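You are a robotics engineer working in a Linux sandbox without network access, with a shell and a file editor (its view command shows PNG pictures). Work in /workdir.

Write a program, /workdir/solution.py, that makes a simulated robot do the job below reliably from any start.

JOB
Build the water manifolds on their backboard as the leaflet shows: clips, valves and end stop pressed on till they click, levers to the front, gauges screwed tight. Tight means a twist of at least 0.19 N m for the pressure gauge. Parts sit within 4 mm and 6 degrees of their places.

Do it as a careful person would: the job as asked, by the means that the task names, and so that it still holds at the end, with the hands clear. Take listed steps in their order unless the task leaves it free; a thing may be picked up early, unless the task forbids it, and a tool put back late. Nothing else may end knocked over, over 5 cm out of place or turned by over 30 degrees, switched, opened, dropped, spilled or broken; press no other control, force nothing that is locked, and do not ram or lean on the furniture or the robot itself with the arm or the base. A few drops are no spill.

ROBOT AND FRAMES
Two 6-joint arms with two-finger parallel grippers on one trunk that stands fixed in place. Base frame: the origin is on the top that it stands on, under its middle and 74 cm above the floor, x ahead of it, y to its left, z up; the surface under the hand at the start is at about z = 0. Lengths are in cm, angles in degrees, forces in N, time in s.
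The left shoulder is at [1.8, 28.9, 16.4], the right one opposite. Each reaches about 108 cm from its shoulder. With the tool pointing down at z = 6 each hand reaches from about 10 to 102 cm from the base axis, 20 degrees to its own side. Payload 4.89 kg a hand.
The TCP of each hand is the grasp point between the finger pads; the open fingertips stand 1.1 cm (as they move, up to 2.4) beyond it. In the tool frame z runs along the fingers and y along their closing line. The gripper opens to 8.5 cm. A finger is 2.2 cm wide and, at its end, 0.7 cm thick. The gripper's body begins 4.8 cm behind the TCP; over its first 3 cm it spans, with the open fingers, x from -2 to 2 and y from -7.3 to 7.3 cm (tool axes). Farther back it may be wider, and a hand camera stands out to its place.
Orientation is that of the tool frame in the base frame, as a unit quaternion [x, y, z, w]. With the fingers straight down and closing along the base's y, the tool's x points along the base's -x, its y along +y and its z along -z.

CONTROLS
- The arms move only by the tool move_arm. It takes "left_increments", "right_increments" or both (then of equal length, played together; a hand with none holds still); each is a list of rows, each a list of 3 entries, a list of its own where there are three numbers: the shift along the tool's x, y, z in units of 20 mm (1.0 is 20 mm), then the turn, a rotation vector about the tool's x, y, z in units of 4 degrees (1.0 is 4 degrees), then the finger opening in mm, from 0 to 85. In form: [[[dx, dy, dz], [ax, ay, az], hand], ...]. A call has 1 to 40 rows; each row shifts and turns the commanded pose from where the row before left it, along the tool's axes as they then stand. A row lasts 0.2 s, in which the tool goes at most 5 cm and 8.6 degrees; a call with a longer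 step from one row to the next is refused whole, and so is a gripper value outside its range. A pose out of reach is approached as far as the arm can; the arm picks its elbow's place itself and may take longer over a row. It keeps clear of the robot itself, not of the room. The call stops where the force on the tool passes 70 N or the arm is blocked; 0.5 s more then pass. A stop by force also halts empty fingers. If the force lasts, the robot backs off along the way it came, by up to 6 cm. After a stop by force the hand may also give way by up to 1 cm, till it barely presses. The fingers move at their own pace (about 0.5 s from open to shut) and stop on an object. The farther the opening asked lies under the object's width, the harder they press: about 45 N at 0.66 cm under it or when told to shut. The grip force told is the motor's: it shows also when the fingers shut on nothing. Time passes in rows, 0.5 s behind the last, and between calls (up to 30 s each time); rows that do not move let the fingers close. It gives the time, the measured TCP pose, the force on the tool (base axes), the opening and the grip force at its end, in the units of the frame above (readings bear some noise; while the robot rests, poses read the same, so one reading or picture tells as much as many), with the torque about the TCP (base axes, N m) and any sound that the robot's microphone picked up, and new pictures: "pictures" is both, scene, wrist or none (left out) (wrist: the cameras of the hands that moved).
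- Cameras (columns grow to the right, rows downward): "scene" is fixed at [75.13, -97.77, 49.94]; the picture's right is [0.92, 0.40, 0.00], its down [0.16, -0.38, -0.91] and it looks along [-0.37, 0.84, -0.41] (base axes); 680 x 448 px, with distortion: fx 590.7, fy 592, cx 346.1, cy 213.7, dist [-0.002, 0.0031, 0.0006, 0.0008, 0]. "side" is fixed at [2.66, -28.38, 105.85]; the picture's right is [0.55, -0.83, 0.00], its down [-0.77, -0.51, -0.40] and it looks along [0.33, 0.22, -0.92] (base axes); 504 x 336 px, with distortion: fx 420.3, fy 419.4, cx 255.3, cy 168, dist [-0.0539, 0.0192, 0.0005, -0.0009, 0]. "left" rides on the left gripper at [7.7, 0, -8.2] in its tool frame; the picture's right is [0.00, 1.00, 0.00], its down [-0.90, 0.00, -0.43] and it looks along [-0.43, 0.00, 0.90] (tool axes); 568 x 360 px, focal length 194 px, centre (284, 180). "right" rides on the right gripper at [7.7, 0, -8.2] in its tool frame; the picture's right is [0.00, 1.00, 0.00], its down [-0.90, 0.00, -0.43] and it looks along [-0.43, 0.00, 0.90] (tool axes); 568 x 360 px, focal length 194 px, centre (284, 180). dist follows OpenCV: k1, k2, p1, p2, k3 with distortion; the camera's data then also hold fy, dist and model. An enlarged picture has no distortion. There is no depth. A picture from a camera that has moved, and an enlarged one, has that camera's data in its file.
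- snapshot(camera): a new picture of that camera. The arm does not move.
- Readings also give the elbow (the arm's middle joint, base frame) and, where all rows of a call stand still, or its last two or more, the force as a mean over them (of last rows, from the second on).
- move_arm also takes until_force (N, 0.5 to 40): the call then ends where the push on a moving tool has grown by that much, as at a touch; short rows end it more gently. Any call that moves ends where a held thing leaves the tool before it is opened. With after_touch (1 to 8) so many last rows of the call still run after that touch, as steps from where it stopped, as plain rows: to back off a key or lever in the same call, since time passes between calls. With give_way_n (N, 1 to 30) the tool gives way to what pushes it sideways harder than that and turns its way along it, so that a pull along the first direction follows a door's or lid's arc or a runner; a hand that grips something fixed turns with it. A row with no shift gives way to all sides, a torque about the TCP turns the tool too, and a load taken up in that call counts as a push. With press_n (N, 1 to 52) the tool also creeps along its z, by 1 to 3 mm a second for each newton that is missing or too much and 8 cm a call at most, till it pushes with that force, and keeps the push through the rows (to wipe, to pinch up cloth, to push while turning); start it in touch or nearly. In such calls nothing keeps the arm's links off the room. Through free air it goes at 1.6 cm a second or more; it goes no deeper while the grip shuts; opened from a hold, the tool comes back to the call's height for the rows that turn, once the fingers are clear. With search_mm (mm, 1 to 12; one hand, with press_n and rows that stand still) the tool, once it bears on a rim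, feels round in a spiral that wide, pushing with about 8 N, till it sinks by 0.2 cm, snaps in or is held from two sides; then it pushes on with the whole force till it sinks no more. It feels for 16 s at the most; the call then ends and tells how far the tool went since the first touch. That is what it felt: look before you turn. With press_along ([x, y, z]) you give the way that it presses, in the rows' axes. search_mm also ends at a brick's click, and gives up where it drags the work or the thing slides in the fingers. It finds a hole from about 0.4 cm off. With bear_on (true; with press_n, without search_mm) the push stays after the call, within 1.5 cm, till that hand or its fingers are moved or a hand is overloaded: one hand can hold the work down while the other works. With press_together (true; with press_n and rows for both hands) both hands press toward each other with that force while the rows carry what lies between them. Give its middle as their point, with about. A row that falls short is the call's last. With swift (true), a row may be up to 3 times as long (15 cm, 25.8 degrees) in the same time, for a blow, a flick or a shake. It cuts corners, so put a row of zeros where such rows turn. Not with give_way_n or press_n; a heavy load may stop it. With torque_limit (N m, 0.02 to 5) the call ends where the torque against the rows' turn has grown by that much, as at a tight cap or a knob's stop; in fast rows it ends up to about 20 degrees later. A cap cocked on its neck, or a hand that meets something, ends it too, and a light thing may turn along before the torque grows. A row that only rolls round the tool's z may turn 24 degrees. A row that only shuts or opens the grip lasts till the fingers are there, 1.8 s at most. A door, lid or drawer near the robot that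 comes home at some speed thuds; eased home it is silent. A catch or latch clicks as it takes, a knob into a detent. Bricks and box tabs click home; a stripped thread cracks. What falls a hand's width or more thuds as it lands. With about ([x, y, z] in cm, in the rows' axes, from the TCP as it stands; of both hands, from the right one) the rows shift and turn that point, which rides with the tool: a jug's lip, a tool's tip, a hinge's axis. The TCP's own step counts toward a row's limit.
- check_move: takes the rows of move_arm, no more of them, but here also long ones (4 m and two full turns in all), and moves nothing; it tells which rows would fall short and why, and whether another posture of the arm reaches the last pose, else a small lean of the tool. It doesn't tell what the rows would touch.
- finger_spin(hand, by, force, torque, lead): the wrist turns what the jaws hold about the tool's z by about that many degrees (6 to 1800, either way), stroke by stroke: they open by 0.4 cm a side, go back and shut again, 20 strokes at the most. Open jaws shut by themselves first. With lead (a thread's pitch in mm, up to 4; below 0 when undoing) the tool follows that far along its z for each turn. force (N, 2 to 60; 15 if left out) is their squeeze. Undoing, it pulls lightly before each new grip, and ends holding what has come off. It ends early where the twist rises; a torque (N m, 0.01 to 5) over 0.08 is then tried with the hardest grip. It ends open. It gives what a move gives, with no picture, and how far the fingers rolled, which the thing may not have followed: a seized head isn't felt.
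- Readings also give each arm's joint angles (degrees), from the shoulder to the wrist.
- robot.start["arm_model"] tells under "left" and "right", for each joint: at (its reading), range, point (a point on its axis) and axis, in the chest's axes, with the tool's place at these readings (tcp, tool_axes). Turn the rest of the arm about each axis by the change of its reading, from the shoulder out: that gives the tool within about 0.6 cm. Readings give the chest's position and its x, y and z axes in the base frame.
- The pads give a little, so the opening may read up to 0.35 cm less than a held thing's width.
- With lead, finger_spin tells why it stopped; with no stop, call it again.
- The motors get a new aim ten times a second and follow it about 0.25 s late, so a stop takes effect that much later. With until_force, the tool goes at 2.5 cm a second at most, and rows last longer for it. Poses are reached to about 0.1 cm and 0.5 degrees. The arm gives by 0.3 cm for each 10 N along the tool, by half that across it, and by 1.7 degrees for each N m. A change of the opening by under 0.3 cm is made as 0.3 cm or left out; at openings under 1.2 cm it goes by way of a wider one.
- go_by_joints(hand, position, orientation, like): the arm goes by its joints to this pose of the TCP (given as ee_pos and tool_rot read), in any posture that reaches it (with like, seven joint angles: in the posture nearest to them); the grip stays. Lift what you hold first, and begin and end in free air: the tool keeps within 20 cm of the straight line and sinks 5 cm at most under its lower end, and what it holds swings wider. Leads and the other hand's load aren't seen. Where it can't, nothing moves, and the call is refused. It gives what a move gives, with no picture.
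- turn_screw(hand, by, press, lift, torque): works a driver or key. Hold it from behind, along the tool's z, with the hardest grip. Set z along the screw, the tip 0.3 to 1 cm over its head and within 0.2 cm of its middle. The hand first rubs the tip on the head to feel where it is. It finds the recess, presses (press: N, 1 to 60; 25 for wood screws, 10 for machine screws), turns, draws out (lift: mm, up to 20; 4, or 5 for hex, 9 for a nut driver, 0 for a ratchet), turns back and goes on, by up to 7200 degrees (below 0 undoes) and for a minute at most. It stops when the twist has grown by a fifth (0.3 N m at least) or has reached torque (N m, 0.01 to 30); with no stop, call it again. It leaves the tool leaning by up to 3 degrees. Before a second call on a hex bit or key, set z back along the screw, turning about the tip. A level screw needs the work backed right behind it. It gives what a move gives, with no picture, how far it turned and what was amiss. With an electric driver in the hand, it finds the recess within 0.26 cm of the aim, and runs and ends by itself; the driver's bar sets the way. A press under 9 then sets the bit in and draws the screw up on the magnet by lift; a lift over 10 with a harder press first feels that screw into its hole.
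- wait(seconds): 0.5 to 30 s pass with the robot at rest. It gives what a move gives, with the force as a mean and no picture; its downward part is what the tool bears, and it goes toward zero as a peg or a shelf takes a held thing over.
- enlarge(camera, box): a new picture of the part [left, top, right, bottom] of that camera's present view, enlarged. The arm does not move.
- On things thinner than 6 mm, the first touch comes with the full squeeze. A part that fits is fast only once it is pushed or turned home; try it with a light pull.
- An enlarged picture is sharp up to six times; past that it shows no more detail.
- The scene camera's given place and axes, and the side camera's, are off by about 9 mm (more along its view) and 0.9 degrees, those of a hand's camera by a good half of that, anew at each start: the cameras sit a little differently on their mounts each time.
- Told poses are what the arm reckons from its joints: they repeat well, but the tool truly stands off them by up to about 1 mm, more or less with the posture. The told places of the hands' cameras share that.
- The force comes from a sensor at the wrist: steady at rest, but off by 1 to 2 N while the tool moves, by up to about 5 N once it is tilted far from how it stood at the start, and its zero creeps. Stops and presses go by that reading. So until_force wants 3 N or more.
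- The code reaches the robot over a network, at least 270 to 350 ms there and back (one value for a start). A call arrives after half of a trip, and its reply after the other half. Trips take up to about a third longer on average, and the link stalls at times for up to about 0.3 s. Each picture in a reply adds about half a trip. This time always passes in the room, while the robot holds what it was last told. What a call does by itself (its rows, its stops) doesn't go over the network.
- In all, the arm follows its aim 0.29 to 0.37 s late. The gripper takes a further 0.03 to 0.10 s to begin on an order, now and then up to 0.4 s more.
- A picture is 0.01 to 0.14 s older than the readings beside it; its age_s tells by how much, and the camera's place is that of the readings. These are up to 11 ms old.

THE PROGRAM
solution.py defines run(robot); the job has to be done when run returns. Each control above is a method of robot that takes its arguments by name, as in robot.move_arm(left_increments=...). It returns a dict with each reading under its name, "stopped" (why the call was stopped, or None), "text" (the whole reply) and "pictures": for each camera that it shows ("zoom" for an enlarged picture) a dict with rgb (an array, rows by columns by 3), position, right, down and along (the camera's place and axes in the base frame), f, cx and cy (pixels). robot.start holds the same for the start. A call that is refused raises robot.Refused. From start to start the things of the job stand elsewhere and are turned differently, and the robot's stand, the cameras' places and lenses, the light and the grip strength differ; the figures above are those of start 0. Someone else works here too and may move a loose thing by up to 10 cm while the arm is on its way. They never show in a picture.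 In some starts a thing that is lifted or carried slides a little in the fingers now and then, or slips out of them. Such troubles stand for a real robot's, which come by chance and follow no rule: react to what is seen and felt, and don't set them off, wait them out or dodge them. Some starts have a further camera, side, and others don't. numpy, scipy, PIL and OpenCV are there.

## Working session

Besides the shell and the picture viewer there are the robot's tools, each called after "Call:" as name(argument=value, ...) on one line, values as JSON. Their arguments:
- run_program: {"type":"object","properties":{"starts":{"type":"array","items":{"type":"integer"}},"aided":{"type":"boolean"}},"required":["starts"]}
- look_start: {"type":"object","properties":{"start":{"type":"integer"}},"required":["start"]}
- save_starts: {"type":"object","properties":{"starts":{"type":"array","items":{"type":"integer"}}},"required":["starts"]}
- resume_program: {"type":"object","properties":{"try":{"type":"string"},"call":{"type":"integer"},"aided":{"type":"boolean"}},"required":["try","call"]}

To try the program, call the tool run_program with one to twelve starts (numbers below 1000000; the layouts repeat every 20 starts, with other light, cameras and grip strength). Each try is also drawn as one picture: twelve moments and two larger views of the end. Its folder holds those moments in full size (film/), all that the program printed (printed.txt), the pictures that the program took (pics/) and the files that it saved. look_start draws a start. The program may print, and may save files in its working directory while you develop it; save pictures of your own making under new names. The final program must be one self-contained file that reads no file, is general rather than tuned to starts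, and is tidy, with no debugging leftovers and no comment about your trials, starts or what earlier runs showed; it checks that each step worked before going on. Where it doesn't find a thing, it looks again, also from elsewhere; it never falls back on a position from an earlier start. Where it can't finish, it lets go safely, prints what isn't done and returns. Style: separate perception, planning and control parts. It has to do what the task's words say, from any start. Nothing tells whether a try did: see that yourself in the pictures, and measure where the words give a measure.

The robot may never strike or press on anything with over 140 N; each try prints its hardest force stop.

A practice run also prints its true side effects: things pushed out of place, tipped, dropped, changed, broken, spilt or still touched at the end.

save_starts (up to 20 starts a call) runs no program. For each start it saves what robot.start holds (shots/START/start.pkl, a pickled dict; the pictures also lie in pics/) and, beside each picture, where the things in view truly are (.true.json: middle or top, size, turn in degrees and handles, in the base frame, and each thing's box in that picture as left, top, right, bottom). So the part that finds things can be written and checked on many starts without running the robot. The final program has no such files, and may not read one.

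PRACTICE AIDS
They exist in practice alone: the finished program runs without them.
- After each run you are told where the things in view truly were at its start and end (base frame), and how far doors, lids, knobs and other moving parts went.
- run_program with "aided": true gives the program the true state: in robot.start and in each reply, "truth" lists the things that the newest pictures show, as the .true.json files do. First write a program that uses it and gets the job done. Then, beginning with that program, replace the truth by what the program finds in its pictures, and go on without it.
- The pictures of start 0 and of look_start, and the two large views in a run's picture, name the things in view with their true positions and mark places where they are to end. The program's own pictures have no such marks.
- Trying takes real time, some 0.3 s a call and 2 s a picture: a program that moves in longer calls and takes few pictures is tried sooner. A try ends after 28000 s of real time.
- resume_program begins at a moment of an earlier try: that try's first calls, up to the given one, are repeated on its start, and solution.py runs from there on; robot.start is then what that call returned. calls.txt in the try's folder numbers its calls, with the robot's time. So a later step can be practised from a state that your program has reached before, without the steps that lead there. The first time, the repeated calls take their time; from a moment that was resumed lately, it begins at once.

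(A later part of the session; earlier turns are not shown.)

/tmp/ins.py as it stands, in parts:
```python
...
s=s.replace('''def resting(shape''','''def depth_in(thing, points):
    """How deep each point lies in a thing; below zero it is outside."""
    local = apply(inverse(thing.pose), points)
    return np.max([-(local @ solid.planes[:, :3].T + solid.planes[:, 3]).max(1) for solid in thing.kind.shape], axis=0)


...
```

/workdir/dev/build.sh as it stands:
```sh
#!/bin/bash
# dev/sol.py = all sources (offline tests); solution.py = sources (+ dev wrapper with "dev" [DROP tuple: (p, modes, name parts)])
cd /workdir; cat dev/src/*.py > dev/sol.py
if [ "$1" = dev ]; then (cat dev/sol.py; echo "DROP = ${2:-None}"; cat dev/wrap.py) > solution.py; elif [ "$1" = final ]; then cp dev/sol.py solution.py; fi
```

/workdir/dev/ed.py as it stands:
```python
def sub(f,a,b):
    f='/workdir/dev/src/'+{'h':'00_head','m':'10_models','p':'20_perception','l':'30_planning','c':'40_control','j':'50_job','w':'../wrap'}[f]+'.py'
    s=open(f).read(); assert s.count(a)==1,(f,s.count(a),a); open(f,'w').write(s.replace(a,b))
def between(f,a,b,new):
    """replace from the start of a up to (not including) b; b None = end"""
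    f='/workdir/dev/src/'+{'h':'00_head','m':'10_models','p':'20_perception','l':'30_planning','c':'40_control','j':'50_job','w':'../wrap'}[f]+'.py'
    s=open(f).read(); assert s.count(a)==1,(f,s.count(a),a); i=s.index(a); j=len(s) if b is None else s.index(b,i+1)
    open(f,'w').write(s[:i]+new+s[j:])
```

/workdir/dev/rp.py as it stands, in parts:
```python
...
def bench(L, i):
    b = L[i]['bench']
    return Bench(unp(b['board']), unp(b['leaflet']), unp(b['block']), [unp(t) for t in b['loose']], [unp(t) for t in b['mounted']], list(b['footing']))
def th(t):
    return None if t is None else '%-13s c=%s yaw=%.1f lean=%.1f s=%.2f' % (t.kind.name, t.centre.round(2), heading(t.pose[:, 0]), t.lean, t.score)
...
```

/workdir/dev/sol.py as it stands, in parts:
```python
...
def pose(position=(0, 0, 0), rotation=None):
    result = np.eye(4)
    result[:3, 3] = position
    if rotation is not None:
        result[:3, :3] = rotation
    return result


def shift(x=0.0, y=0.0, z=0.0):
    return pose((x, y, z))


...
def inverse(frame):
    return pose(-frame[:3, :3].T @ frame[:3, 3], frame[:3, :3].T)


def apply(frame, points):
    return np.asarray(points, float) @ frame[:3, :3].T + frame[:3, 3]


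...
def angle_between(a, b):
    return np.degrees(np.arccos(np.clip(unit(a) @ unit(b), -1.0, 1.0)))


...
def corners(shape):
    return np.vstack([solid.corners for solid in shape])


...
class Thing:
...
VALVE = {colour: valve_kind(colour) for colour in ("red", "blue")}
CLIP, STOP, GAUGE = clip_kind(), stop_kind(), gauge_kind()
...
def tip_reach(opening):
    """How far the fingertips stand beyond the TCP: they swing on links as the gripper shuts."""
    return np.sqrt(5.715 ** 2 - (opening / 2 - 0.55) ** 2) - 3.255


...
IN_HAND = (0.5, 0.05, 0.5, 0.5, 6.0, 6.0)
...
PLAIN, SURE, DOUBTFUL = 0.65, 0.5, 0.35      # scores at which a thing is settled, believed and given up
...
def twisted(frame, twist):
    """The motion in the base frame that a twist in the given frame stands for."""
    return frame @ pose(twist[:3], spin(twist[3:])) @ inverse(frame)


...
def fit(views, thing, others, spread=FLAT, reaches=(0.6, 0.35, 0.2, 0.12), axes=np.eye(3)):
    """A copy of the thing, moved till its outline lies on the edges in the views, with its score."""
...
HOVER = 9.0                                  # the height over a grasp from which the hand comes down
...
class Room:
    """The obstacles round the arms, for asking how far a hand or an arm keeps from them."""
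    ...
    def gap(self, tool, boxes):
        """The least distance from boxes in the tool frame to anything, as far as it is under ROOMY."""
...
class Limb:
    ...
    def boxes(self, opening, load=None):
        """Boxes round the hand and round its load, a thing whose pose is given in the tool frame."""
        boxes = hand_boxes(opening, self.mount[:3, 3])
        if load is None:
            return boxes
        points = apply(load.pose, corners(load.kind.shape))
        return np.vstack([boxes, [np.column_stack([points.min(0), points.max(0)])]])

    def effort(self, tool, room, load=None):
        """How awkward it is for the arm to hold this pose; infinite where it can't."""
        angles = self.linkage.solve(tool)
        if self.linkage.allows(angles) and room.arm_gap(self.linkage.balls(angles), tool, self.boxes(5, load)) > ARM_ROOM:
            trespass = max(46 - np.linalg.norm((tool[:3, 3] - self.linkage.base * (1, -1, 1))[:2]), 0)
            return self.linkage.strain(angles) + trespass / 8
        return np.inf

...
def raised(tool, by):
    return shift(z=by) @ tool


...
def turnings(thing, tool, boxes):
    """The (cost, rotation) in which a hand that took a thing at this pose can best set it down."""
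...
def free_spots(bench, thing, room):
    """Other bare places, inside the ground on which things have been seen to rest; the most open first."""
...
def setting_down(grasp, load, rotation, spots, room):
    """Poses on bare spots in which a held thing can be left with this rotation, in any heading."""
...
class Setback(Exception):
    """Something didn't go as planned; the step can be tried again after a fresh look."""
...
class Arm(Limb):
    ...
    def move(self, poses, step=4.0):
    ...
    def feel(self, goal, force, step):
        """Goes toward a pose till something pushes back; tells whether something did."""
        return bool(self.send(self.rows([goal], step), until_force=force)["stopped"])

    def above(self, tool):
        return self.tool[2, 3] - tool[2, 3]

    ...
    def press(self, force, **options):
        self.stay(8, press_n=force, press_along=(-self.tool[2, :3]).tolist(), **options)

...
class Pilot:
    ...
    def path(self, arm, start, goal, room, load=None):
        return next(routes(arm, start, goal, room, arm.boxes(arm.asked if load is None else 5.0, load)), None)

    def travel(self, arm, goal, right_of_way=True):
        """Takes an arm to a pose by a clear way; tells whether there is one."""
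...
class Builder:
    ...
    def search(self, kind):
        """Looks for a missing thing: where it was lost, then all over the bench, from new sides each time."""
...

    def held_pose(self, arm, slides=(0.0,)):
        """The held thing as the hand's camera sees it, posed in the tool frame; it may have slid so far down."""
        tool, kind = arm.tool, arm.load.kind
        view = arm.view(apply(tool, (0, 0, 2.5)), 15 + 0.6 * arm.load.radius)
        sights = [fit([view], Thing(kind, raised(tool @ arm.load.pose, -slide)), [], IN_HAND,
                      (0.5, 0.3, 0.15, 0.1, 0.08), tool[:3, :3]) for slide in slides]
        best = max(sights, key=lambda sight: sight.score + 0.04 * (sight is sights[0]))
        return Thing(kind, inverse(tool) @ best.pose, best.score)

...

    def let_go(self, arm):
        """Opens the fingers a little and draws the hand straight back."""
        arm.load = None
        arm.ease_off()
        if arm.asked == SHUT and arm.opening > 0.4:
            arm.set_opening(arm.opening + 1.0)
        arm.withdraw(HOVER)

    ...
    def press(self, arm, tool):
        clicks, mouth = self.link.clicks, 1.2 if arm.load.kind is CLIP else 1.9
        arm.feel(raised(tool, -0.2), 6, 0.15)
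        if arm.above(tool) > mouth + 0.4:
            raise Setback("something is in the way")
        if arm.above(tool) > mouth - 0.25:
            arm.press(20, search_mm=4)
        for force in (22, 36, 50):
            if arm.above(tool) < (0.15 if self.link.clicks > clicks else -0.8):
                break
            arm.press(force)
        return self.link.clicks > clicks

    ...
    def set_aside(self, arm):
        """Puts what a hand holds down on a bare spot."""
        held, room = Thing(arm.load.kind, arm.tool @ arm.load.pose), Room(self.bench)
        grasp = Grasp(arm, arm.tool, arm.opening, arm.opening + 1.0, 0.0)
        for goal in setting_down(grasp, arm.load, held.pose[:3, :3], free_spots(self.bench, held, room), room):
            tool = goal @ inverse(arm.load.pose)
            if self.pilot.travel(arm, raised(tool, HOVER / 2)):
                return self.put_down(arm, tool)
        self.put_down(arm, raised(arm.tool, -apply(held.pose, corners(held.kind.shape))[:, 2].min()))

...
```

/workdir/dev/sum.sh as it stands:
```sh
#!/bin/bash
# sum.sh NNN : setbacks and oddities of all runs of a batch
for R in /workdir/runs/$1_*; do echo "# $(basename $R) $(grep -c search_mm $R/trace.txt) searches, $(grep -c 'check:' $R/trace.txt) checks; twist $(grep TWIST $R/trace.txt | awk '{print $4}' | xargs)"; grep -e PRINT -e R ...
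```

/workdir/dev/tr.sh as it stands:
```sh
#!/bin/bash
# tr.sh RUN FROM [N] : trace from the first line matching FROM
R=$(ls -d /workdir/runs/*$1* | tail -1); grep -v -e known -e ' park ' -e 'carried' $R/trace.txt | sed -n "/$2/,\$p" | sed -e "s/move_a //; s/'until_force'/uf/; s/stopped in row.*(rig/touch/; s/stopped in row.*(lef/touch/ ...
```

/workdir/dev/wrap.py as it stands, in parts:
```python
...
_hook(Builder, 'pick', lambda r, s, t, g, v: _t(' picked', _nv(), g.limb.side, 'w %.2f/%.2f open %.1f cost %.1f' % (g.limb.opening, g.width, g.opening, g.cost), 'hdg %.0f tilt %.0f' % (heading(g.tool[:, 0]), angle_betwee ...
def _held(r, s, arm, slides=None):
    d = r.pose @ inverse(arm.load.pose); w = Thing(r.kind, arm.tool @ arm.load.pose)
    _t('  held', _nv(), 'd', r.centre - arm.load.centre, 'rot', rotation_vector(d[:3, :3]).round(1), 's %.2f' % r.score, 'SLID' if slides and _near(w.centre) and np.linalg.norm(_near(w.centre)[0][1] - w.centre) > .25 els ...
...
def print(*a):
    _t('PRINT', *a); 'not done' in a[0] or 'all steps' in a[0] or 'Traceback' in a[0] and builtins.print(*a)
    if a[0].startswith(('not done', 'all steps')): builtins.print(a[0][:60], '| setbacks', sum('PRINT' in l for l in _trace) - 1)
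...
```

```bash
cd /workdir && grep -h -e finger -e TWIST runs/033_start50/trace.txt | sed 's/  */ /g' | cut -c1-330; grep -h "finger_spin" runs/033_start50/calls.txt | head -3 | cut -c1-400; grep -h -A3 -B12 "TWIST" runs/033_start50/trace.txt | grep -e "uf\|until_force\|press_n" | sed 's/  */ /g' | cut -c1-150 | head -12
```

```text
[202 404s] PRINT left clip: the fingers didn't shut on the clip
[572 1168s] finger r {'by': 900, 'force': 25, 'torque': 0.3, 'lead': 1.8} p [43.77, -3.45, 11.81] F [-0.5, 0.8, -0.5] Mz -0.02 w 6.37 [('fingers rolled', 900.0)]
[573 1217s] finger r {'by': 900, 'force': 25, 'torque': 0.3, 'lead': 1.8} p [43.76, -3.54, 11.79] F [-0.1, 0.1, 0.0] Mz -0.01 w 6.33 the twist at the wrist rose to the torque asked for [('fingers rolled', 409.0)]
[575 1221s] TWIST 0.24
[617 1363s] finger l {'by': 900, 'force': 25, 'torque': 0.3, 'lead': 1.8} p [35.17, -3.49, 11.7] F [-0.8, 0.5, -1.1] Mz 0.01 w 6.37 [('fingers rolled', 900.0)]
[618 1412s] finger l {'by': 900, 'force': 25, 'torque': 0.3, 'lead': 1.8} p [35.19, -3.51, 11.53] F [-0.6, 0.6, -0.9] Mz 0.02 w 6.37 the twist at the wrist rose to the torque asked for [('fingers rolled', 414.0)]
[620 1416s] TWIST 0.35
572 1167.5 s finger_spin
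573 1216.8 s finger_spin
617 1363.4 s finger_spin
[559 1063s] move_a r {'until_force': 7} p [29.27, -33.93, 4.92] F [-0.1, 0.4, 0.6] Mz 0.01 w 5.81 
[568 1083s] move_a r {'until_force': 4} p [43.75, -3.44, 12.62] F [0.2, 0.4, -0.3] Mz 0.01 w 4.3 stopped in row 25 (rig 
[569 1094s] move_a r {'press_n': 10, 'search_mm': 3} p [43.81, -3.53, 12.14] F [-0.5, 1.3, 0.9] Mz -0.04 w 4.27 stopped in row 8 (right hand): it sank
[570 1097s] move_a r {'press_n': 5} p [43.75, -3.62, 12.1] F [-1.7, -4.5, 5.4] Mz 0.04 w 4.27 
[571 1100s] move_a r {'until_force': 14} p [43.75, -3.61, 12.11] F [-0.1, -1.2, -1.2] Mz 0.02 w 4.27 stopped in row 8 (righ 
[605 1272s] move_a l {'until_force': 7} p [22.0, -31.93, 4.81] F [-0.5, 0.6, -0.7] Mz 0.03 w 5.84 
[614 1291s] move_a l {'until_force': 4} p [35.22, -3.43, 12.08] F [-1.4, 0.5, -0.2] Mz 0.01 w 4.27 stopped in row 27 (lef 
[615 1294s] move_a l {'press_n': 5} p [35.17, -3.41, 12.01] F [-2.2, 1.6, 4.6] Mz 0.07 w 4.27 
[616 1297s] move_a l {'until_force': 14} p [35.16, -3.41, 12.01] F [-0.8, 0.5, -3.3] Mz 0.0 w 4.27 stopped in row 8 (left 
```

Call:
run_program(starts=[53,55,56,58,57,48], aided=true)

```text
start 53: the program ran to its end; ended at 1225 s after 592 calls; force stops 0; side effects: none; picture: runs/034_start53/film.png
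truly, at the start (base frame, cm): hot manifold middle [26.3, -18.3, 2.8], turned -41.0 degrees; cold manifold middle [21.0, -23.4, 2.8], turned -41.0 degrees; saddle clip middle [49.0, -36.4, 1.1], turned -60.0 degrees; saddle clip middle [61.8, -33.7, 1.1], turned -49.0 degrees; ball valve middle [11.9, 12.1, 6.0], turned -27.0 degrees; ball valve middle [20.0, 14.8, 6.0], turned -27.0 degrees; ball valve middle [17.3, 22.9, 6.0], turned -27.0 degrees; ball valve middle [17.3, 9.4, 6.0], turned -27.0 degrees; ball valve middle [22.6, 20.2, 6.0], turned -27.0 degrees; end stop middle [14.8, 17.9, 3.3], turned -27.0 degrees; pressure gauge middle [56.7, -48.4, 2.1], turned -10.0 degrees; pressure gauge middle [68.0, -36.2, 2.1], turned -79.0 degrees; manifold leaflet middle [55.0, 3.7, 13.3], turned -43.0 degrees; valve block middle [17.5, 16.5, 1.4], turned -27.0 degrees
truly, at the end (base frame, cm): hot manifold middle [40.8, -7.3, 5.7], turned -45.0 degrees; cold manifold middle [34.7, -13.2, 5.7], turned -45.0 degrees; saddle clip middle [29.0, -1.4, 7.1], turned -45.0 degrees; saddle clip middle [48.1, -20.5, 7.1], turned -45.0 degrees; ball valve middle [32.4, -11.5, 10.7], turned -44.0 degrees; ball valve middle [28.9, -8.0, 10.7], turned -44.0 degrees; ball valve middle [35.9, -15.1, 10.7], turned -45.0 degrees; ball valve middle [34.9, -2.1, 10.7], turned -45.0 degrees; ball valve middle [38.5, -5.6, 10.7], turned -45.0 degrees; end stop middle [42.3, -8.8, 8.0], turned -6.0 degrees; pressure gauge middle [41.4, -19.9, 8.6], turned 14.0 degrees; pressure gauge middle [47.5, -14.0, 8.6], turned -56.0 degrees; manifold leaflet middle [55.0, 3.7, 13.3], turned -43.0 degrees; valve block middle [17.5, 16.5, 1.4], turned -27.0 degrees
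all steps done and checked | setbacks 0
cpu 87s views 114

start 55: the program ran to its end; ended at 1311 s after 593 calls; force stops 0; side effects: none; picture: runs/034_start55/film.png
truly, at the start (base frame, cm): hot manifold middle [27.1, 2.0, 2.8], turned -92.0 degrees; cold manifold middle [15.0, 6.3, 2.8], turned 102.0 degrees; saddle clip middle [36.4, -19.8, 1.1], turned -90.0 degrees; saddle clip middle [33.3, -24.0, 1.1], turned -91.0 degrees; ball valve middle [38.1, 39.5, 6.0], turned -69.0 degrees; ball valve middle [45.9, 36.0, 6.0], turned -69.0 degrees; ball valve middle [49.3, 43.8, 6.0], turned -69.0 degrees; ball valve middle [40.3, 33.9, 6.0], turned -69.0 degrees; ball valve middle [51.5, 38.1, 6.0], turned -69.0 degrees; end stop middle [44.1, 41.8, 3.3], turned -69.0 degrees; pressure gauge middle [23.9, -29.8, 2.1], turned -106.0 degrees; pressure gauge middle [41.0, -35.8, 2.1], turned -118.0 degrees; manifold leaflet middle [60.1, -6.6, 13.3], turned -96.0 degrees; valve block middle [45.2, 39.0, 1.4], turned -69.0 degrees
truly, at the end (base frame, cm): hot manifold middle [43.8, 6.1, 5.7], turned -90.0 degrees; cold manifold middle [35.2, 6.0, 5.7], turned -90.0 degrees; saddle clip middle [39.5, 18.5, 7.1], turned -90.0 degrees; saddle clip middle [39.5, -8.5, 7.1], turned -90.0 degrees; ball valve middle [34.8, 8.8, 10.7], turned -91.0 degrees; ball valve middle [34.8, 13.8, 10.7], turned -90.0 degrees; ball valve middle [34.7, 3.7, 10.8], turned -91.0 degrees; ball valve middle [43.3, 13.9, 10.7], turned -90.0 degrees; ball valve middle [43.3, 8.9, 10.7], turned -89.0 degrees; end stop middle [43.8, 3.9, 8.0], turned -105.0 degrees; pressure gauge middle [35.2, -3.5, 8.6], turned -75.0 degrees; pressure gauge middle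 [43.7, -3.4, 8.6], turned -135.0 degrees; manifold leaflet middle [60.1, -6.6, 13.3], turned -96.0 degrees; valve block middle [45.2, 39.0, 1.4], turned -69.0 degrees
all steps done and checked | setbacks 0
cpu 106s views 112

start 56: the program ran to its end; ended at 1237 s after 576 calls; force stops 0; side effects: none; picture: runs/034_start56/film.png
truly, at the start (base frame, cm): hot manifold middle [29.9, -18.6, 2.8], turned -49.0 degrees; cold manifold middle [12.6, -19.7, 2.8], turned -23.0 degrees; saddle clip middle [50.7, -30.3, 1.1], turned 135.0 degrees; saddle clip middle [61.5, -29.3, 1.1], turned -68.0 degrees; ball valve middle [8.6, 10.0, 6.0], turned -51.0 degrees; ball valve middle [17.0, 9.2, 6.0], turned -51.0 degrees; ball valve middle [17.9, 17.6, 6.0], turned -51.0 degrees; ball valve middle [12.4, 5.4, 6.0], turned -51.0 degrees; ball valve middle [21.7, 13.0, 6.0], turned -51.0 degrees; end stop middle [13.6, 14.1, 3.3], turned -51.0 degrees; pressure gauge middle [55.0, -48.2, 2.1], turned -65.0 degrees; pressure gauge middle [69.7, -20.7, 2.1], turned -53.0 degrees; manifold leaflet middle [53.1, 4.3, 13.3], turned -39.0 degrees; valve block middle [15.5, 11.8, 1.4], turned -51.0 degrees
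truly, at the end (base frame, cm): hot manifold middle [37.2, -3.6, 5.7], turned -45.0 degrees; cold manifold middle [31.1, -9.5, 5.7], turned -45.0 degrees; saddle clip middle [25.5, 2.2, 7.1], turned 135.0 degrees; saddle clip middle [44.5, -17.0, 7.1], turned -45.0 degrees; ball valve middle [28.8, -7.9, 10.7], turned -44.0 degrees; ball valve middle [25.3, -4.3, 10.7], turned -46.0 degrees; ball valve middle [32.3, -11.4, 10.7], turned -45.0 degrees; ball valve middle [35.0, -2.0, 10.7], turned -45.0 degrees; ball valve middle [31.4, 1.6, 10.7], turned -45.0 degrees; end stop middle [38.8, -5.2, 8.0], turned -86.0 degrees; pressure gauge middle [37.8, -16.3, 8.6], turned -67.0 degrees; pressure gauge middle [43.9, -10.4, 8.6], turned -24.0 degrees; manifold leaflet middle [53.1, 4.3, 13.3], turned -39.0 degrees; valve block middle [15.5, 11.8, 1.4], turned -50.0 degrees
all steps done and checked | setbacks 0
cpu 124s views 110

start 58: the program ran to its end; ended at 1439 s after 678 calls; force stops 0; side effects: none; picture: runs/034_start58/film.png
truly, at the start (base frame, cm): hot manifold middle [24.4, -14.6, 2.8], turned -53.0 degrees; cold manifold middle [26.0, -30.3, 2.8], turned -44.0 degrees; saddle clip middle [54.7, -30.0, 1.1], turned -48.0 degrees; saddle clip middle [55.9, -36.2, 1.1], turned -54.0 degrees; ball valve middle [5.8, 8.4, 6.0], turned -34.0 degrees; ball valve middle [14.1, 9.9, 6.0], turned -34.0 degrees; ball valve middle [12.5, 18.3, 6.0], turned -34.0 degrees; ball valve middle [10.7, 5.0, 6.0], turned -34.0 degrees; ball valve middle [17.5, 14.9, 6.0], turned -34.0 degrees; end stop middle [9.4, 13.7, 3.3], turned -34.0 degrees; pressure gauge middle [62.0, -42.2, 2.1], turned -34.0 degrees; pressure gauge middle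 [72.8, -34.1, 2.1], turned -83.0 degrees; manifold leaflet middle [61.6, -5.0, 13.3], turned -53.0 degrees
truly, at the end (base frame, cm): hot manifold middle [40.7, -7.1, 5.7], turned -45.0 degrees; cold manifold middle [34.7, -13.1, 5.7], turned -45.0 degrees; saddle clip middle [29.0, -1.4, 7.1], turned -45.0 degrees; saddle clip middle [48.1, -20.5, 7.1], turned -45.0 degrees; ball valve middle [32.4, -11.4, 10.7], turned -45.0 degrees; ball valve middle [28.8, -7.9, 10.7], turned -45.0 degrees; ball valve middle [35.9, -15.0, 10.7], turned -45.0 degrees; ball valve middle [38.4, -5.5, 10.7], turned -44.0 degrees; ball valve middle [34.9, -1.9, 10.7], turned -45.0 degrees; end stop middle [42.3, -8.7, 8.0], turned 13.0 degrees; pressure gauge middle [47.4, -13.9, 8.6], turned -85.0 degrees; pressure gauge middle [41.3, -19.8, 8.6], turned -74.0 degrees; manifold leaflet middle [61.6, -5.0, 13.3], turned -53.0 degrees; valve block middle [11.9, 12.0, 1.4], turned -34.0 degrees
all steps done and checked | setbacks 3
cpu 105s views 125

start 57: the program ran to its end; ended at 1718 s after 800 calls; force stops 0; side effects: none; picture: runs/034_start57/film.png
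truly, at the start (base frame, cm): hot manifold middle [26.7, 6.4, 2.8], turned -93.0 degrees; cold manifold middle [16.5, 8.4, 2.8], turned -86.0 degrees; saddle clip middle [27.6, -19.2, 1.1], turned -107.0 degrees; saddle clip middle [37.7, -28.8, 1.1], turned -106.0 degrees; ball valve middle [40.5, 37.4, 6.0], turned -55.0 degrees; ball valve middle [48.9, 35.9, 6.0], turned -55.0 degrees; ball valve middle [51.0, 41.5, 3.0], turned 112.0 degrees; ball valve middle [43.4, 29.9, 3.0], turned -110.0 degrees; ball valve middle [53.8, 39.3, 6.0], turned -55.0 degrees; end stop middle [45.8, 41.1, 3.3], turned -55.0 degrees; pressure gauge middle [24.1, -34.9, 2.1], turned -110.0 degrees; pressure gauge middle [47.2, -37.4, 2.1], turned -110.0 degrees; manifold leaflet middle [60.2, -2.6, 13.3], turned -98.0 degrees; valve block middle [47.5, 38.6, 1.4], turned -55.0 degrees
truly, at the end (base frame, cm): hot manifold middle [43.7, 6.0, 5.7], turned -90.0 degrees; cold manifold middle [35.3, 6.3, 5.7], turned -90.0 degrees; saddle clip middle [39.5, 18.5, 7.1], turned -90.0 degrees; saddle clip middle [39.5, -8.5, 7.1], turned -90.0 degrees; ball valve middle [34.8, 14.1, 10.7], turned -90.0 degrees; ball valve middle [34.8, 9.1, 10.7], turned -90.0 degrees; ball valve middle [34.8, 4.1, 10.7], turned -91.0 degrees; ball valve middle [43.3, 8.8, 10.7], turned -90.0 degrees; ball valve middle [43.3, 13.8, 10.7], turned -90.0 degrees; end stop middle [43.7, 3.8, 8.0], turned -118.0 degrees; pressure gauge middle [35.2, -3.2, 8.6], turned -78.0 degrees; pressure gauge middle [43.7, -3.5, 8.6], turned -157.0 degrees; manifold leaflet middle [60.2, -2.6, 13.3], turned -98.0 degrees; valve block middle [47.5, 38.6, 1.4], turned -55.0 degrees
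all steps done and checked | setbacks 3
cpu 195s views 148

start 48: the program ran to its end; ended at 1349 s after 620 calls; force stops 0; side effects: none; picture: runs/034_start48/film.png
truly, at the start (base frame, cm): hot manifold middle [29.8, -20.2, 2.8], turned -48.0 degrees; cold manifold middle [15.0, -20.9, 2.8], turned 140.0 degrees; saddle clip middle [52.1, -32.8, 1.1], turned -50.0 degrees; saddle clip middle [59.1, -34.2, 1.1], turned -31.0 degrees; ball valve middle [8.6, 10.0, 6.0], turned -41.0 degrees; ball valve middle [17.1, 10.6, 6.0], turned -41.0 degrees; ball valve middle [16.0, 16.8, 2.9], turned 54.0 degrees; ball valve middle [13.1, 6.1, 6.0], turned -41.0 degrees; ball valve middle [21.0, 15.1, 6.0], turned -41.0 degrees; end stop middle [12.9, 14.9, 3.3], turned -41.0 degrees; pressure gauge middle [51.3, -43.9, 2.1], turned -29.0 degrees; pressure gauge middle [74.0, -32.0, 2.1], turned -25.0 degrees; manifold leaflet middle [62.0, -4.3, 13.3], turned -41.0 degrees; valve block middle [15.1, 12.9, 1.4], turned -41.0 degrees
truly, at the end (base frame, cm): hot manifold middle [40.7, -7.2, 5.7], turned -45.0 degrees; cold manifold middle [34.8, -13.2, 5.7], turned -45.0 degrees; saddle clip middle [29.0, -1.4, 7.1], turned -45.0 degrees; saddle clip middle [48.1, -20.5, 7.1], turned -45.0 degrees; ball valve middle [32.5, -11.6, 10.7], turned -44.0 degrees; ball valve middle [29.0, -8.0, 10.7], turned -45.0 degrees; ball valve middle [36.0, -15.1, 10.7], turned -45.0 degrees; ball valve middle [38.4, -5.5, 10.7], turned -45.0 degrees; ball valve middle [34.9, -2.0, 10.7], turned -44.0 degrees; end stop middle [42.2, -8.7, 8.0], turned 54.0 degrees; pressure gauge middle [47.4, -13.9, 8.6], turned -23.0 degrees; pressure gauge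 middle [41.5, -20.0, 8.6], turned -4.0 degrees; manifold leaflet middle [62.0, -4.3, 13.3], turned -41.0 degrees; valve block middle [15.1, 12.9, 1.4], turned -41.0 degrees
all steps done and checked | setbacks 0
cpu 110s views 115
```

```bash
cd /workdir; cp -r dev/src bak/src_034 2>/dev/null || cp -r dev/src dev/bak/src_034; ls -d bak/* dev/bak/* 2>/dev/null | xargs; W=130 dev/sum.sh 034; for r in runs/034_*; do grep -e put_down -e DRAG $r/trace.txt | cut -c1-150; done
```

```text
bak/src_016 bak/src_022 bak/src_024 bak/src_028 bak/src_032 bak/src_034
# 034_start48 3 searches, 2 checks; twist 0.33 0.34
# 034_start53 1 searches, 4 checks; twist 0.34 0.33
[141 248s]   held v32 d [-0.06  0.03  0.53] rot [-0.1  0.1 -0.1] s 0.88 SLID nominal [40.72 -7.18 10.2 ] -44.9 [('hot ma', [40.7, 
# 034_start55 2 searches, 0 checks; twist 0.34 0.35
# 034_start56 1 searches, 0 checks; twist 0.36 0.29
# 034_start57 2 searches, 2 checks; twist 0.23 0.34
[502 944s]   held v96 d [0.17 0.04 1.02] rot [ 0.1 -3.6  1.3] s 0.52 SLID nominal [ 19.51 -19.06   8.7 ] 178.1 [('ball v', [20.8, 
[522 989s] PRINT blue valve on outlet 3: the blue valve isn't where it was
[652 1252s] REVIEW v122 ['gauge on the hot manifold', 'gauge on the cold manifold']
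[675 1292s] PRINT gauge on the hot manifold: the fingers didn't shut on the gauge
[686 1305s] PRINT gauge on the hot manifold: the gauge isn't where it was
[747 1514s] REVIEW v138 ['gauge on the cold manifold']
# 034_start58 0 searches, 4 checks; twist 0.34 0.32
[244 452s] PRINT right clip: the fingers didn't shut on the clip
[255 465s] PRINT right clip: the clip isn't where it was
[302 550s] REVIEW v58 ['red valve on outlet 1', 'red valve on outlet 2', 'end stop on outlet 3', 'blue valve on outlet 1', 'blue v
[503 919s] PRINT blue valve on outlet 2: it sits 0.1 cm aside, 1.3 cm high and 6 degrees off
[474 870s]  put_down blue valve c=[ 24.37 -25.1    4.21] yaw=101.1 lean=0.0 s=1.00 tilt 48
[315 599s]  put_down red valve c=[19.48 12.97  4.21] yaw=-84.1 lean=0.0 s=1.00 tilt 73
[502 944s]  put_down blue valve c=[ 19.51 -19.03   4.21] yaw=178.1 lean=0.0 s=1.00 tilt 78
[544 1038s]  put_down blue valve c=[ 23.52 -23.02   1.09] yaw=-59.9 lean=90.0 s=1.00 tilt 1
[571 1092s]  put_down blue valve c=[ 35.52 -27.01   1.09] yaw=-89.5 lean=90.1 s=1.00 tilt 1
[598 1152s]  put_down blue valve c=[ 27.52 -23.02   4.21] yaw=139.0 lean=0.0 s=1.00 tilt 75
```

```bash
cd /workdir && sed -n '/^\[47[0-9] /,/^\[61[0-9] /p' runs/034_start57/trace.txt | grep -v -e ' park ' -e carried -e ' scan' | sed -e "s/move_a //; s/'until_force'/uf/; s/stopped in row.*(rig/touch/; s/stopped in row.*(lef/touch/; s/  */ /g" | cut -c1-200 | head -40; echo; W=200 dev/tr.sh 034_start58 "attempt blue valve on outlet 2" 32
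```

```text
[474 872s] seat v91 [0.12 0.09 0. 0.26] 0.78 [('ball v', [34.9, 9.0, 10.7], -90.0, 1)] ideal [34.79 8.97 10.71]
[474 872s] == attempt blue valve on outlet 3
[481 882s] inspect blue valve c=[50.97 41.65 2.89] yaw=113.3 lean=90.0 s=0.77 [('ball v', [51.0, 41.6, 2.9], 113.0, 90)]
[486 907s] check: left (row 16: the arm would meet the robot's body; short by 1.5 cm and 0.0 
[487 907s] check: left (row 16: the arm would meet the robot's body; short by 4.4 cm and 0.0 
[494 921s] l {uf: 7} p [55.37, 43.08, 5.12] F [-1.1, -0.4, -0.2] Mz 0.01 w 2.6 
[496 923s] held v95 d [ 0.16 -0.02 0.17] rot [-0.3 -6.3 -0.4] s 0.77 nominal [50.96 41.67 2.94] 112.4 [('ball v', [51.0, 41.6, 2.9], 114.0, 90)]
[496 923s] picked v95 left w 1.56/1.56 open 2.6 cost 1.7 hdg -157 tilt 15 [('ball v', [51.0, 41.6, 2.9], 114.0, 90)]
[502 944s] held v96 d [0.17 0.04 1.02] rot [ 0.1 -3.6 1.3] s 0.52 SLID nominal [ 19.51 -19.06 8.7 ] 178.1 [('ball v', [20.8, -18.7, 8.9], -170.0, 21)]
[502 944s] put_down blue valve c=[ 19.51 -19.03 4.21] yaw=178.1 lean=0.0 s=1.00 tilt 78
[504 950s] l {uf: 4} p [16.44, -20.32, 8.61] F [-1.2, -0.6, 0.5] Mz 0.08 w 1.56 
[506 954s] == attempt blue valve on outlet 3
[522 989s] PRINT blue valve on outlet 3: the blue valve isn't where it was
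[523 997s] == attempt blue valve on outlet 3
[530 1004s] inspect blue valve c=[ 16.31 -18.45 1.09] yaw=-85.6 lean=90.0 s=0.80 [('ball v', [16.2, -18.4, 1.1], -85.0, 90)]
[537 1029s] r {uf: 7} p [16.59, -18.38, 2.97] F [0.5, 0.3, -0.1] Mz 0.02 w 4.83 
[539 1031s] held v102 d [ 0.25 -0.11 -0.02] rot [-0.2 3. -0.2] s 0.80 nominal [ 16.31 -18.47 1.11] -85.9 [('ball v', [16.2, -18.5, 1.1], -86.0, 90)]
[539 1031s] picked v102 right w 3.47/3.38 open 4.8 cost 0.8 hdg -176 tilt 0 [('ball v', [16.2, -18.5, 1.1], -86.0, 90)]
[544 1038s] held v103 d [ 0.11 -0.11 0.1 ] rot [-1. 2.1 -0. ] s 0.82 nominal [ 23.52 -22.93 5.52] -58.7 [('ball v', [23.5, -23.0, 5.5], -58.0, 90)]
[544 1038s] put_down blue valve c=[ 23.52 -23.02 1.09] yaw=-59.9 lean=90.0 s=1.00 tilt 1
[546 1044s] r {uf: 4} p [23.72, -22.89, 3.03] F [0.5, 0.3, 0.1] Mz 0.03 w 3.47 touch 
[548 1047s] == attempt blue valve on outlet 3
[557 1058s] inspect blue valve c=[ 23.48 -23.17 1.03] yaw=-60.0 lean=90.1 s=0.80 [('ball v', [23.4, -23.2, 1.1], -60.0, 90)]
[564 1082s] r {uf: 7} p [23.69, -22.98, 2.94] F [0.4, 0.4, -0.4] Mz 0.01 w 4.83 
[566 1085s] held v107 d [ 0.23 -0.12 -0.12] rot [-0.4 3.1 0.1] s 0.78 nominal [ 23.45 -23.18 1.04] -59.6 [('ball v', [23.4, -23.2, 1.1], -60.0, 90)]
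[566 1085s] picked v107 right w 3.47/3.38 open 4.8 cost 0.8 hdg -150 tilt 0 [('ball v', [23.4, -23.2, 1.1], -60.0, 90)]
[571 1092s] held v108 d [ 0.07 -0.1 0.04] rot [-1. 2. -0.] s 0.82 nominal [ 35.51 -26.98 5.57] -88.8 [('ball v', [35.5, -27.0, 5.6], -90.0, 90)]
[571 1092s] put_down blue valve c=[ 35.52 -27.01 1.09] yaw=-89.5 lean=90.1 s=1.00 tilt 1
[573 1098s] r {uf: 4} p [35.7, -26.97, 2.98] F [0.6, 0.5, -0.1] Mz 0.02 w 3.47 touch 
[575 1101s] == attempt blue valve on outlet 3
[584 1113s] inspect blue valve c=[ 35.33 -27.12 1.1 ] yaw=-90.2 lean=90.2 s=0.81 [('ball v', [35.3, -27.1, 1.1], -90.0, 90)]
[591 1139s] r {uf: 7} p [35.03, -27.13, 3.14] F [0.8, 1.3, 0.0] Mz -0.02 w 4.76 
[593 1142s] held v112 d [ 0.14 -0.11 0.01] rot [-0.6 1.7 0.1] s 0.77 nominal [ 35.3 -27.23 1.11] -90.7 [('ball v', [35.3, -27.2, 1.1], -91.0, 90)]
[593 1142s] picked v112 right w 3.47/3.37 open 4.8 cost 1.2 hdg 179 tilt 15 [('ball v', [35.3, -27.2, 1.1], -91.0, 90)]
[598 1152s] held v113 d [ 0.11 -0.1 0.07] rot [-1. 1.1 0.2] s 0.76 nominal [ 27.45 -23.01 8.61] 139.0 [('ball v', [27.5, -23.0, 8.7], 137.0, 0)]
[598 1152s] put_down blue valve c=[ 27.52 -23.02 4.21] yaw=139.0 lean=0.0 s=1.00 tilt 75
[600 1158s] r {uf: 4} p [28.67, -24.7, 4.5] F [-0.1, 2.0, 0.8] Mz 0.13 w 3.47 touch 
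[602 1162s] == attempt blue valve on outlet 3

[456 821s] == attempt blue valve on outlet 2
[464 839s] travel right [ 4. 13. 17.] NO
[472 852s] scan right v89 [6. 8. 6.] 30 loose 4
[472 852s] inspect blue valve c=[5.77 8.43 6.01] yaw=-32.7 lean=0.0 s=0.74 [('ball v', [5.8, 8.4, 6.0], -34.0, 0)]
[479 866s] r {uf: 7} p [6.02, 8.78, 10.4] F [0.1, 0.6, -0.1] Mz -0.02 w 2.96 
[481 868s] held v91 d [ 0.01 -0.03 -0.19] rot [ 0.1 -1.3 1.5] s 0.80 nominal [5.77 8.38 6.01] -33.5 [('ball v', [5.8, 8.4, 6.0], -34.0, 0)]
[481 868s] picked v91 right w 1.52/1.55 open 3.0 cost 3.6 hdg 56 tilt 0 [('ball v', [5.8, 8.4, 6.0], -34.0, 0)]
[487 886s] held v92 d [-0.14 -0.02 0.13] rot [ 0.1 -0.6 1.3] s 0.65 nominal [ 32.28 -11.43 15.18] -44.7 [('ball v', [32.3, -11.4, 15.2], -46.0, 0)]
[488 892s] r {uf: 6} p [32.82, -10.91, 17.01] F [0.9, 0.7, 0.7] Mz 0.0 w 1.52 touch 
[489 894s] r {'press_n': 22} p [32.98, -10.8, 16.95] F [2.0, 3.6, 19.4] Mz -0.02 w 1.52 
[490 897s] r {'press_n': 36} p [33.16, -10.65, 16.56] F [4.9, 6.0, 31.9] Mz -0.04 w 1.52 
[491 900s] r {'press_n': 50} p [33.22, -10.6, 16.33] F [6.2, 7.6, 46.7] Mz -0.05 w 1.52 
[503 919s] seat v94 [0.13 1.33 6.32 0.64] 0.72 [('ball v', [32.6, -11.1, 12.0], -46.0, 6)] ideal [ 32.34 -11.41 10.71]
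[503 919s] PRINT blue valve on outlet 2: it sits 0.1 cm aside, 1.3 cm high and 6 degrees off
[503 919s] == attempt blue valve on outlet 2
[512 928s] scan right v96 [ 33. -11. 12.] 30 loose 4
[512 928s] inspect blue valve c=[ 32.6 -11.15 12.02] yaw=-46.9 lean=5.9 s=0.77 [('ball v', [32.6, -11.1, 12.0], -46.0, 6)]
[519 946s] r {uf: 7} p [33.23, -10.52, 16.32] F [1.1, 0.1, -0.5] Mz -0.01 w 2.92 
[521 948s] held v98 d [ 0.1 -0.03 -0.18] rot [-0.1 -1. -0.5] s 0.82 nominal [ 32.6 -11.12 12.04] -46.4 [('ball v', [32.6, -11.1, 12.0], -46.0, 6)]
[521 948s] picked v98 right w 1.52/1.55 open 3.0 cost 0.1 hdg -137 tilt 6 [('ball v', [32.6, -11.1, 12.0], -46.0, 6)]
[526 953s] held v99 d [ 0.11 -0.02 -0.21] rot [-0. -1. -0.6] s 0.77 nominal [ 32.44 -11.39 15.18] -45.0 [('ball v', [32.4, -11.4, 15.1], -44.0, 1)]
[527 959s] r {uf: 6} p [32.69, -11.07, 16.3] F [0.4, 0.9, -1.9] Mz -0.01 w 1.52 touch 
[528 962s] r {'press_n': 22} p [32.74, -11.02, 15.6] F [-1.6, 0.3, 20.3] Mz -0.02 w 1.52 
[529 965s] r {'press_n': 36} p [32.83, -10.93, 14.87] F [-2.9, -1.2, 30.9] Mz 0.0 w 1.52 snap 
[541 979s] seat v101 [0.16 0.15 0. 0.08] 0.7 [('ball v', [32.4, -11.4, 10.7], -45.0, 1)] ideal [ 32.34 -11.41 10.71]
[541 979s] == attempt blue valve on outlet 3
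[553 999s] scan left v103 [13. 18. 6.] 30 loose 3
[553 999s] inspect blue valve c=[12.59 18.32 6.01] yaw=-34.7 lean=0.0 s=0.83 [('ball v', [12.5, 18.3, 6.0], -34.0, 0)]
[560 1013s] l {uf: 7} p [12.85, 18.71, 10.41] F [0.1, -0.1, 0.6] Mz -0.02 w 2.96 
[562 1015s] held v105 d [ 0.14 0.04 -0.22] rot [-0.1 -1.5 -0.7] s 0.84 nominal [12.6 18.29 6.01] -34.7 [('ball v', [12.6, 18.3, 6.0], -34.0, 0)]
[562 1015s] picked v105 left w 1.52/1.55 open 3.0 cost 0.5 hdg -125 tilt 0 [('ball v', [12.6, 18.3, 6.0], -34.0, 0)]
[567 1025s] held v106 d [ 0.18 0.02 -0.32] rot [ 0.1 -1.5 -0.3] s 0.79 nominal [ 35.91 -14.9 15.21] -45.2 [('ball v', [35.9, -14.9, 15.2], -45.0, 0)]
```

```bash
cd /workdir && cat > dev/t11.py <<'E'
import re,glob,sys,numpy as np
rows={}
for f in sorted(sum((glob.glob(f'/workdir/runs/{b}_*/trace.txt') for b in sys.argv[1:]),[])):
    L=open(f).read().split('\n'); name=None; seq=None
    for l in L:
        if '== attempt' in l: name=l.split('attempt ')[1]
        m=re.search(r'carried; tool \[(.*)\]',l)
        if m: z0=float(m.group(1).split()[2]); seq=[]; rows.setdefault('clip' if 'clip' in name else 'stop' if 'stop' in name else 'valve' if 'valve' in name else 'x',[]).append((f.split('/')[-2],seq)); continue
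        if seq is not None:
            m=re.search(r"move_a . (\{.*\}) p \[(.*?)\]",l)
            if m and ('until_force\': 6' in l or 'press_n' in l):
                seq.append(('S' if 'search' in l else 'T' if 'until' in l else m.group(1)[-3:-1])+':%.2f'%(float(m.group(2).split(',')[2])-z0)+('*' if 'snap' in l else ''))
            elif 'seat' in l or 'put_down' in l: seq=None
for k in ('valve','stop','clip'):
    R=[r for r in rows[k] if r[1]]
    t=np.array([float(r[1][0][2:].rstrip('*')) for r in R]); print(k,len(R),'touch',np.sort(t).round(2)[::max(1,len(t)//25)],np.sort(t)[-8:])
    for r in R:
        if float(r[1][0][2:].rstrip('*'))>(1.32 if k!='clip' else .75) or not any('*' in s for s in r[1]): print('   ',r[0],' '.join(r[1]))
    import collections; print(collections.Counter(next((s[:2] for s in r[1] if '*' in s),None) for r in R))
E
python3 dev/t11.py 032 033 034
```

```text
valve 68 touch [0.33 0.77 0.92 0.95 0.96 0.99 1.11 1.12 1.12 1.14 1.16 1.16 1.16 1.17
 1.18 1.18 1.19 1.2  1.21 1.23 1.25 1.26 1.29 1.31 1.32 1.37 1.44 1.44
 1.46 1.46 1.48 1.53 1.59 1.75] [1.48 1.5  1.53 1.55 1.59 1.6  1.75 2.08]
    032_start4 T:1.46 22:0.71 36:0.00*
    032_start4 T:1.37 22:0.58 36:-0.15*
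    033_start41 T:1.44 22:0.67 36:0.22* 50:-0.39
    033_start42 T:1.45 22:0.70 36:-0.05*
    033_start42 T:1.53 22:0.78 36:0.07*
    033_start46 T:2.08 S:0.65 22:0.62 36:-0.11*
    033_start47 T:1.46 22:0.67 36:-0.15*
    033_start49 T:1.50 22:0.77 36:0.40 50:-0.19*
    033_start49 T:1.55 22:0.74 36:0.14*
    033_start50 T:1.47 22:0.73 36:-0.16*
    033_start50 T:1.44 22:0.69 36:-0.21*
    033_start50 T:1.46 22:0.77 36:-0.29*
    034_start48 T:1.75 S:0.33 22:0.32 36:-0.45*
    034_start53 T:1.59 22:0.80 36:0.14*
    034_start55 T:1.44 22:0.69 36:-0.24*
    034_start56 T:1.48 22:0.75 36:0.00*
    034_start57 T:1.34 22:0.58 36:-0.22*
    034_start58 T:1.43 22:0.67 36:-0.04*
    034_start58 T:1.60 22:1.54 36:1.15 50:0.92
Counter({'36': 54, '22': 12, '50': 1, None: 1})
stop 13 touch [0.06 0.07 0.12 0.13 0.14 0.14 0.15 0.15 0.16 0.19 1.53 1.8  1.82] [0.14 0.15 0.15 0.16 0.19 1.53 1.8  1.82]
    033_start49 T:1.53 22:-0.13 36:-1.44*
    034_start53 T:1.82 S:-0.01*
    034_start55 T:1.80 S:0.02*
Counter({'36': 8, '22': 3, 'S:': 2})
clip 28 touch [0.13 0.13 0.14 0.14 0.14 0.14 0.15 0.15 0.15 0.16 0.16 0.16 0.16 0.16
 0.16 0.16 0.16 0.16 0.17 0.17 0.17 0.17 0.19 0.19 0.2  0.31 1.01 1.14] [0.17 0.17 0.19 0.19 0.2  0.31 1.01 1.14]
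    032_start4 T:1.01 S:0.15 22:0.01*
    034_start57 T:1.14 S:0.16 22:0.13 36:0.02*
Counter({'22': 16, '36': 12})
```

```bash
cd /workdir && python3 - <<'E'
import re,glob,numpy as np
S={}
for f in sorted(glob.glob('runs/03[234]_*/trace.txt')):
    L=open(f).read().split('\n')
    for a,b in zip(L,L[1:]):
        if ' held ' in a and ' picked ' in b:
            k=re.search(r"\[\('(\w+)",b); k=k.group(1) if k else '?'
            d=np.array(re.search(r' d \[(.*?)\]',a).group(1).split(),float); s=float(re.search(r' s ([\d.]+)',a).group(1))
            S.setdefault(k,[]).append((s,np.abs(d).max()))
for k,v in S.items():
    v=np.array(v); print(k,len(v),'scores',np.sort(v[:,0])[:6],np.median(v[:,0]),'d',np.sort(v[:,1])[-5:])
E
grep -h -A3 "didn't shut" runs/034_*/trace.txt | cut -c1-100 | head -0; for r in 034_start57 034_start58; do grep -B4 -A14 "didn't shut" runs/$r/trace.txt | grep -e inspect -e "until_force': 7" | cut -c1-170; done
```

```text
hot 17 scores [0.64 0.78 0.8  0.81 0.81 0.84] 0.86 d [0.09 0.1  0.1  0.1  0.16]
cold 14 scores [0.81 0.81 0.82 0.83 0.84 0.85] 0.855 d [0.09 0.1  0.11 0.12 0.13]
saddle 29 scores [0.85 0.85 0.92 0.92 0.93 0.93] 0.97 d [0.14 0.16 0.17 0.17 0.23]
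ball 81 scores [0.06 0.5  0.58 0.58 0.63 0.64] 0.79 d [0.34 0.36 0.37 0.4  0.41]
end 16 scores [0.3  0.73 0.81 0.81 0.84 0.85] 0.87 d [0.13 0.13 0.13 0.33 0.41]
pressu 27 scores [0.48 0.54 0.62 0.63 0.65 0.66] 0.74 d [0.3  0.31 0.32 0.36 0.48]
[665 1271s]  inspect gauge c=[ 47.29 -37.49   2.12] yaw=-21.3 lean=0.0 s=0.95 [('pressu', [47.2, -37.4, 2.1], -110.0, 0)]
[672 1286s]    move_a r {'until_force': 7} p [47.31, -37.4, 4.86] F [1.4, 0.3, 0.3] Mz 0.02 w 5.8   
[703 1328s]  inspect gauge c=[ 46.66 -29.3    2.12] yaw=49.6 lean=0.0 s=0.91 [('pressu', [46.7, -29.2, 2.1], -107.0, 0)]
[710 1340s]    move_a r {'until_force': 7} p [46.74, -29.27, 4.85] F [1.0, 0.3, -0.1] Mz 0.04 w 5.84   
[234 433s]  inspect clip c=[ 55.89 -36.2    1.11] yaw=125.5 lean=0.0 s=0.90 [('saddle', [55.9, -36.2, 1.1], -54.0, 0)]
[241 446s]    move_a r {'until_force': 7} p [55.95, -36.28, 3.47] F [0.6, 0.4, -0.3] Mz -0.01 w 2.72   
[265 489s]  inspect clip c=[ 48.6  -34.11   1.11] yaw=-50.6 lean=0.0 s=0.85 [('saddle', [48.6, -34.1, 1.1], -51.0, 0)]
[272 505s]    move_a r {'until_force': 7} p [48.67, -34.09, 3.42] F [0.1, 0.3, 0.4] Mz 0.03 w 2.8   
```

```bash
cd /workdir && python3 - <<'E'
import sys; sys.path.insert(0,'dev')
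from ed import *
between('j', "        clicks, mouth = self.link.clicks,", "        return self.link.clicks > clicks", '''        """Pushes a part on, harder and harder, till it clicks; where it bears on a rim, the way in is felt for."""
        clicks, kind = self.link.clicks, arm.load.kind
        arm.feel(raised(tool, -0.2), 6, 0.15)
        if arm.above(tool) > (1.7 if kind is CLIP else 2.5):
            raise Setback("something is in the way")
        stroke = 1.7 if kind in VALVE.values() else 0.6
        for force, entered in ((22, stroke), (36, min(stroke, 1.1)), (50, min(stroke, 1.1))):
            if arm.above(tool) > entered:
                arm.press(20, search_mm=4)
            if arm.above(tool) < (0.15 if self.link.clicks > clicks else -0.8):
                break
            arm.press(force)
''')
between('j', "    def held_pose(self, arm, slides=(0.0,)):", "    def let_go(self, arm):", '''    def held_pose(self, arm, before=None):
        """The held thing as the hand's camera sees it, posed in the tool frame; it may have slid or swung since."""
        tool, kind = arm.tool, arm.load.kind
        view, held = arm.view(apply(tool, (0, 0, 2.5)), 15 + 0.6 * arm.load.radius), tool @ arm.load.pose

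        def sight(motion):
            return fit([view], Thing(kind, motion @ held), [], IN_HAND, (0.5, 0.3, 0.15, 0.1, 0.08), tool[:3, :3])

        best = sight(np.eye(4))
        if before is not None:
            best = max([best, *(sight(shift(z=-slide)) for slide in (0.5, 1.0, 1.6))],
                       key=lambda thing: thing.score + 0.04 * (thing is best))
        if before is not None and best.score < before.score - 0.15:
            pads = tool @ shift(z=tip_reach(arm.opening) - 0.8)
            best = max([best, *(sight(twisted(pads, (0, 0, 0, 0, swing, 0))) for swing in range(-48, 49, 12))],
                       key=lambda thing: thing.score + 0.1 * (thing is best))
        return Thing(kind, inverse(tool) @ best.pose, best.score)

    def carry(self, arm, goal, first_sight):
        """Brings the held thing over its goal and gives the tool pose that sets it there."""
        load, tool = arm.load, goal @ inverse(arm.load.pose)
        if not self.pilot.travel(arm, raised(tool, HOVER / 2)):
            raise Setback(f"there is no way for the {load.kind.name}")
        sight = self.held_pose(arm, first_sight)
        slip = sight.pose @ inverse(first_sight.pose)
        points = apply(first_sight.pose, corners(load.kind.shape))
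        if np.linalg.norm(apply(slip, points) - points, axis=1).max() > 0.2 and sight.score > DOUBTFUL:
            load.pose, room = slip @ load.pose, Room(self.bench)
            tool = goal @ inverse(load.pose)
            if angle_between(slip[:3, 2], Z) > 5 and (room.gap(tool, arm.boxes(arm.opening + 1.0)) < 0
                                                      or not np.isfinite(arm.effort(tool, room))):
                raise Setback(f"the {load.kind.name} has swung in the fingers")
            arm.move([raised(tool, HOVER / 2)], 1.0)
        return tool

''')
sub('j', """        for goal in setting_down(grasp, arm.load, held.pose[:3, :3], free_spots(self.bench, held, room), room):
""", """        rotation = turnings(held, arm.tool, arm.boxes(grasp.opening))[1]
        rotation = held.pose[:3, :3] if rotation is None else rotation
        for goal in setting_down(grasp, arm.load, rotation, free_spots(self.bench, held, room), room):
""")
sub('w', "def _held(r, s, arm, slides=None):", "def _held(r, s, arm, slides=None):\n    slides = slides is not None")
E
dev/build.sh dev; cd dev; python3 - <<'E'
from rp import *
L=load('034_start57')
# replay of the pivoted valve: first sight v95, carried v96
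class A: pass
v0,v1=view(L,95),view(L,96)
b=bench(L,94); t=min([t for t in b.loose if t.kind is VALVE['blue']],key=lambda t:np.linalg.norm(t.centre-(51,41.6,2.9)))
a=A(); a.load=Thing(t.kind,inverse(v0.tool)@t.pose); a.tool=v0.tool; a.opening=1.56; a.view=lambda *x:v0
f=Builder.held_pose(None,a); a.tool=v1.tool; a.view=lambda *x:v1
g=Builder.held_pose(None,a,f); print(f.score,g.score,th(Thing(g.kind,v1.tool@g.pose@inverse(f.pose)@a.load.pose)),'truth (20.8,-18.7,8.9) tilt 21')
E
```

```text
0.7598819683815391 0.602701163121718 blue valve    c=[ 20.7  -18.75   8.93] yaw=177.7 lean=4.7 s=1.00 truth (20.8,-18.7,8.9) tilt 21
```

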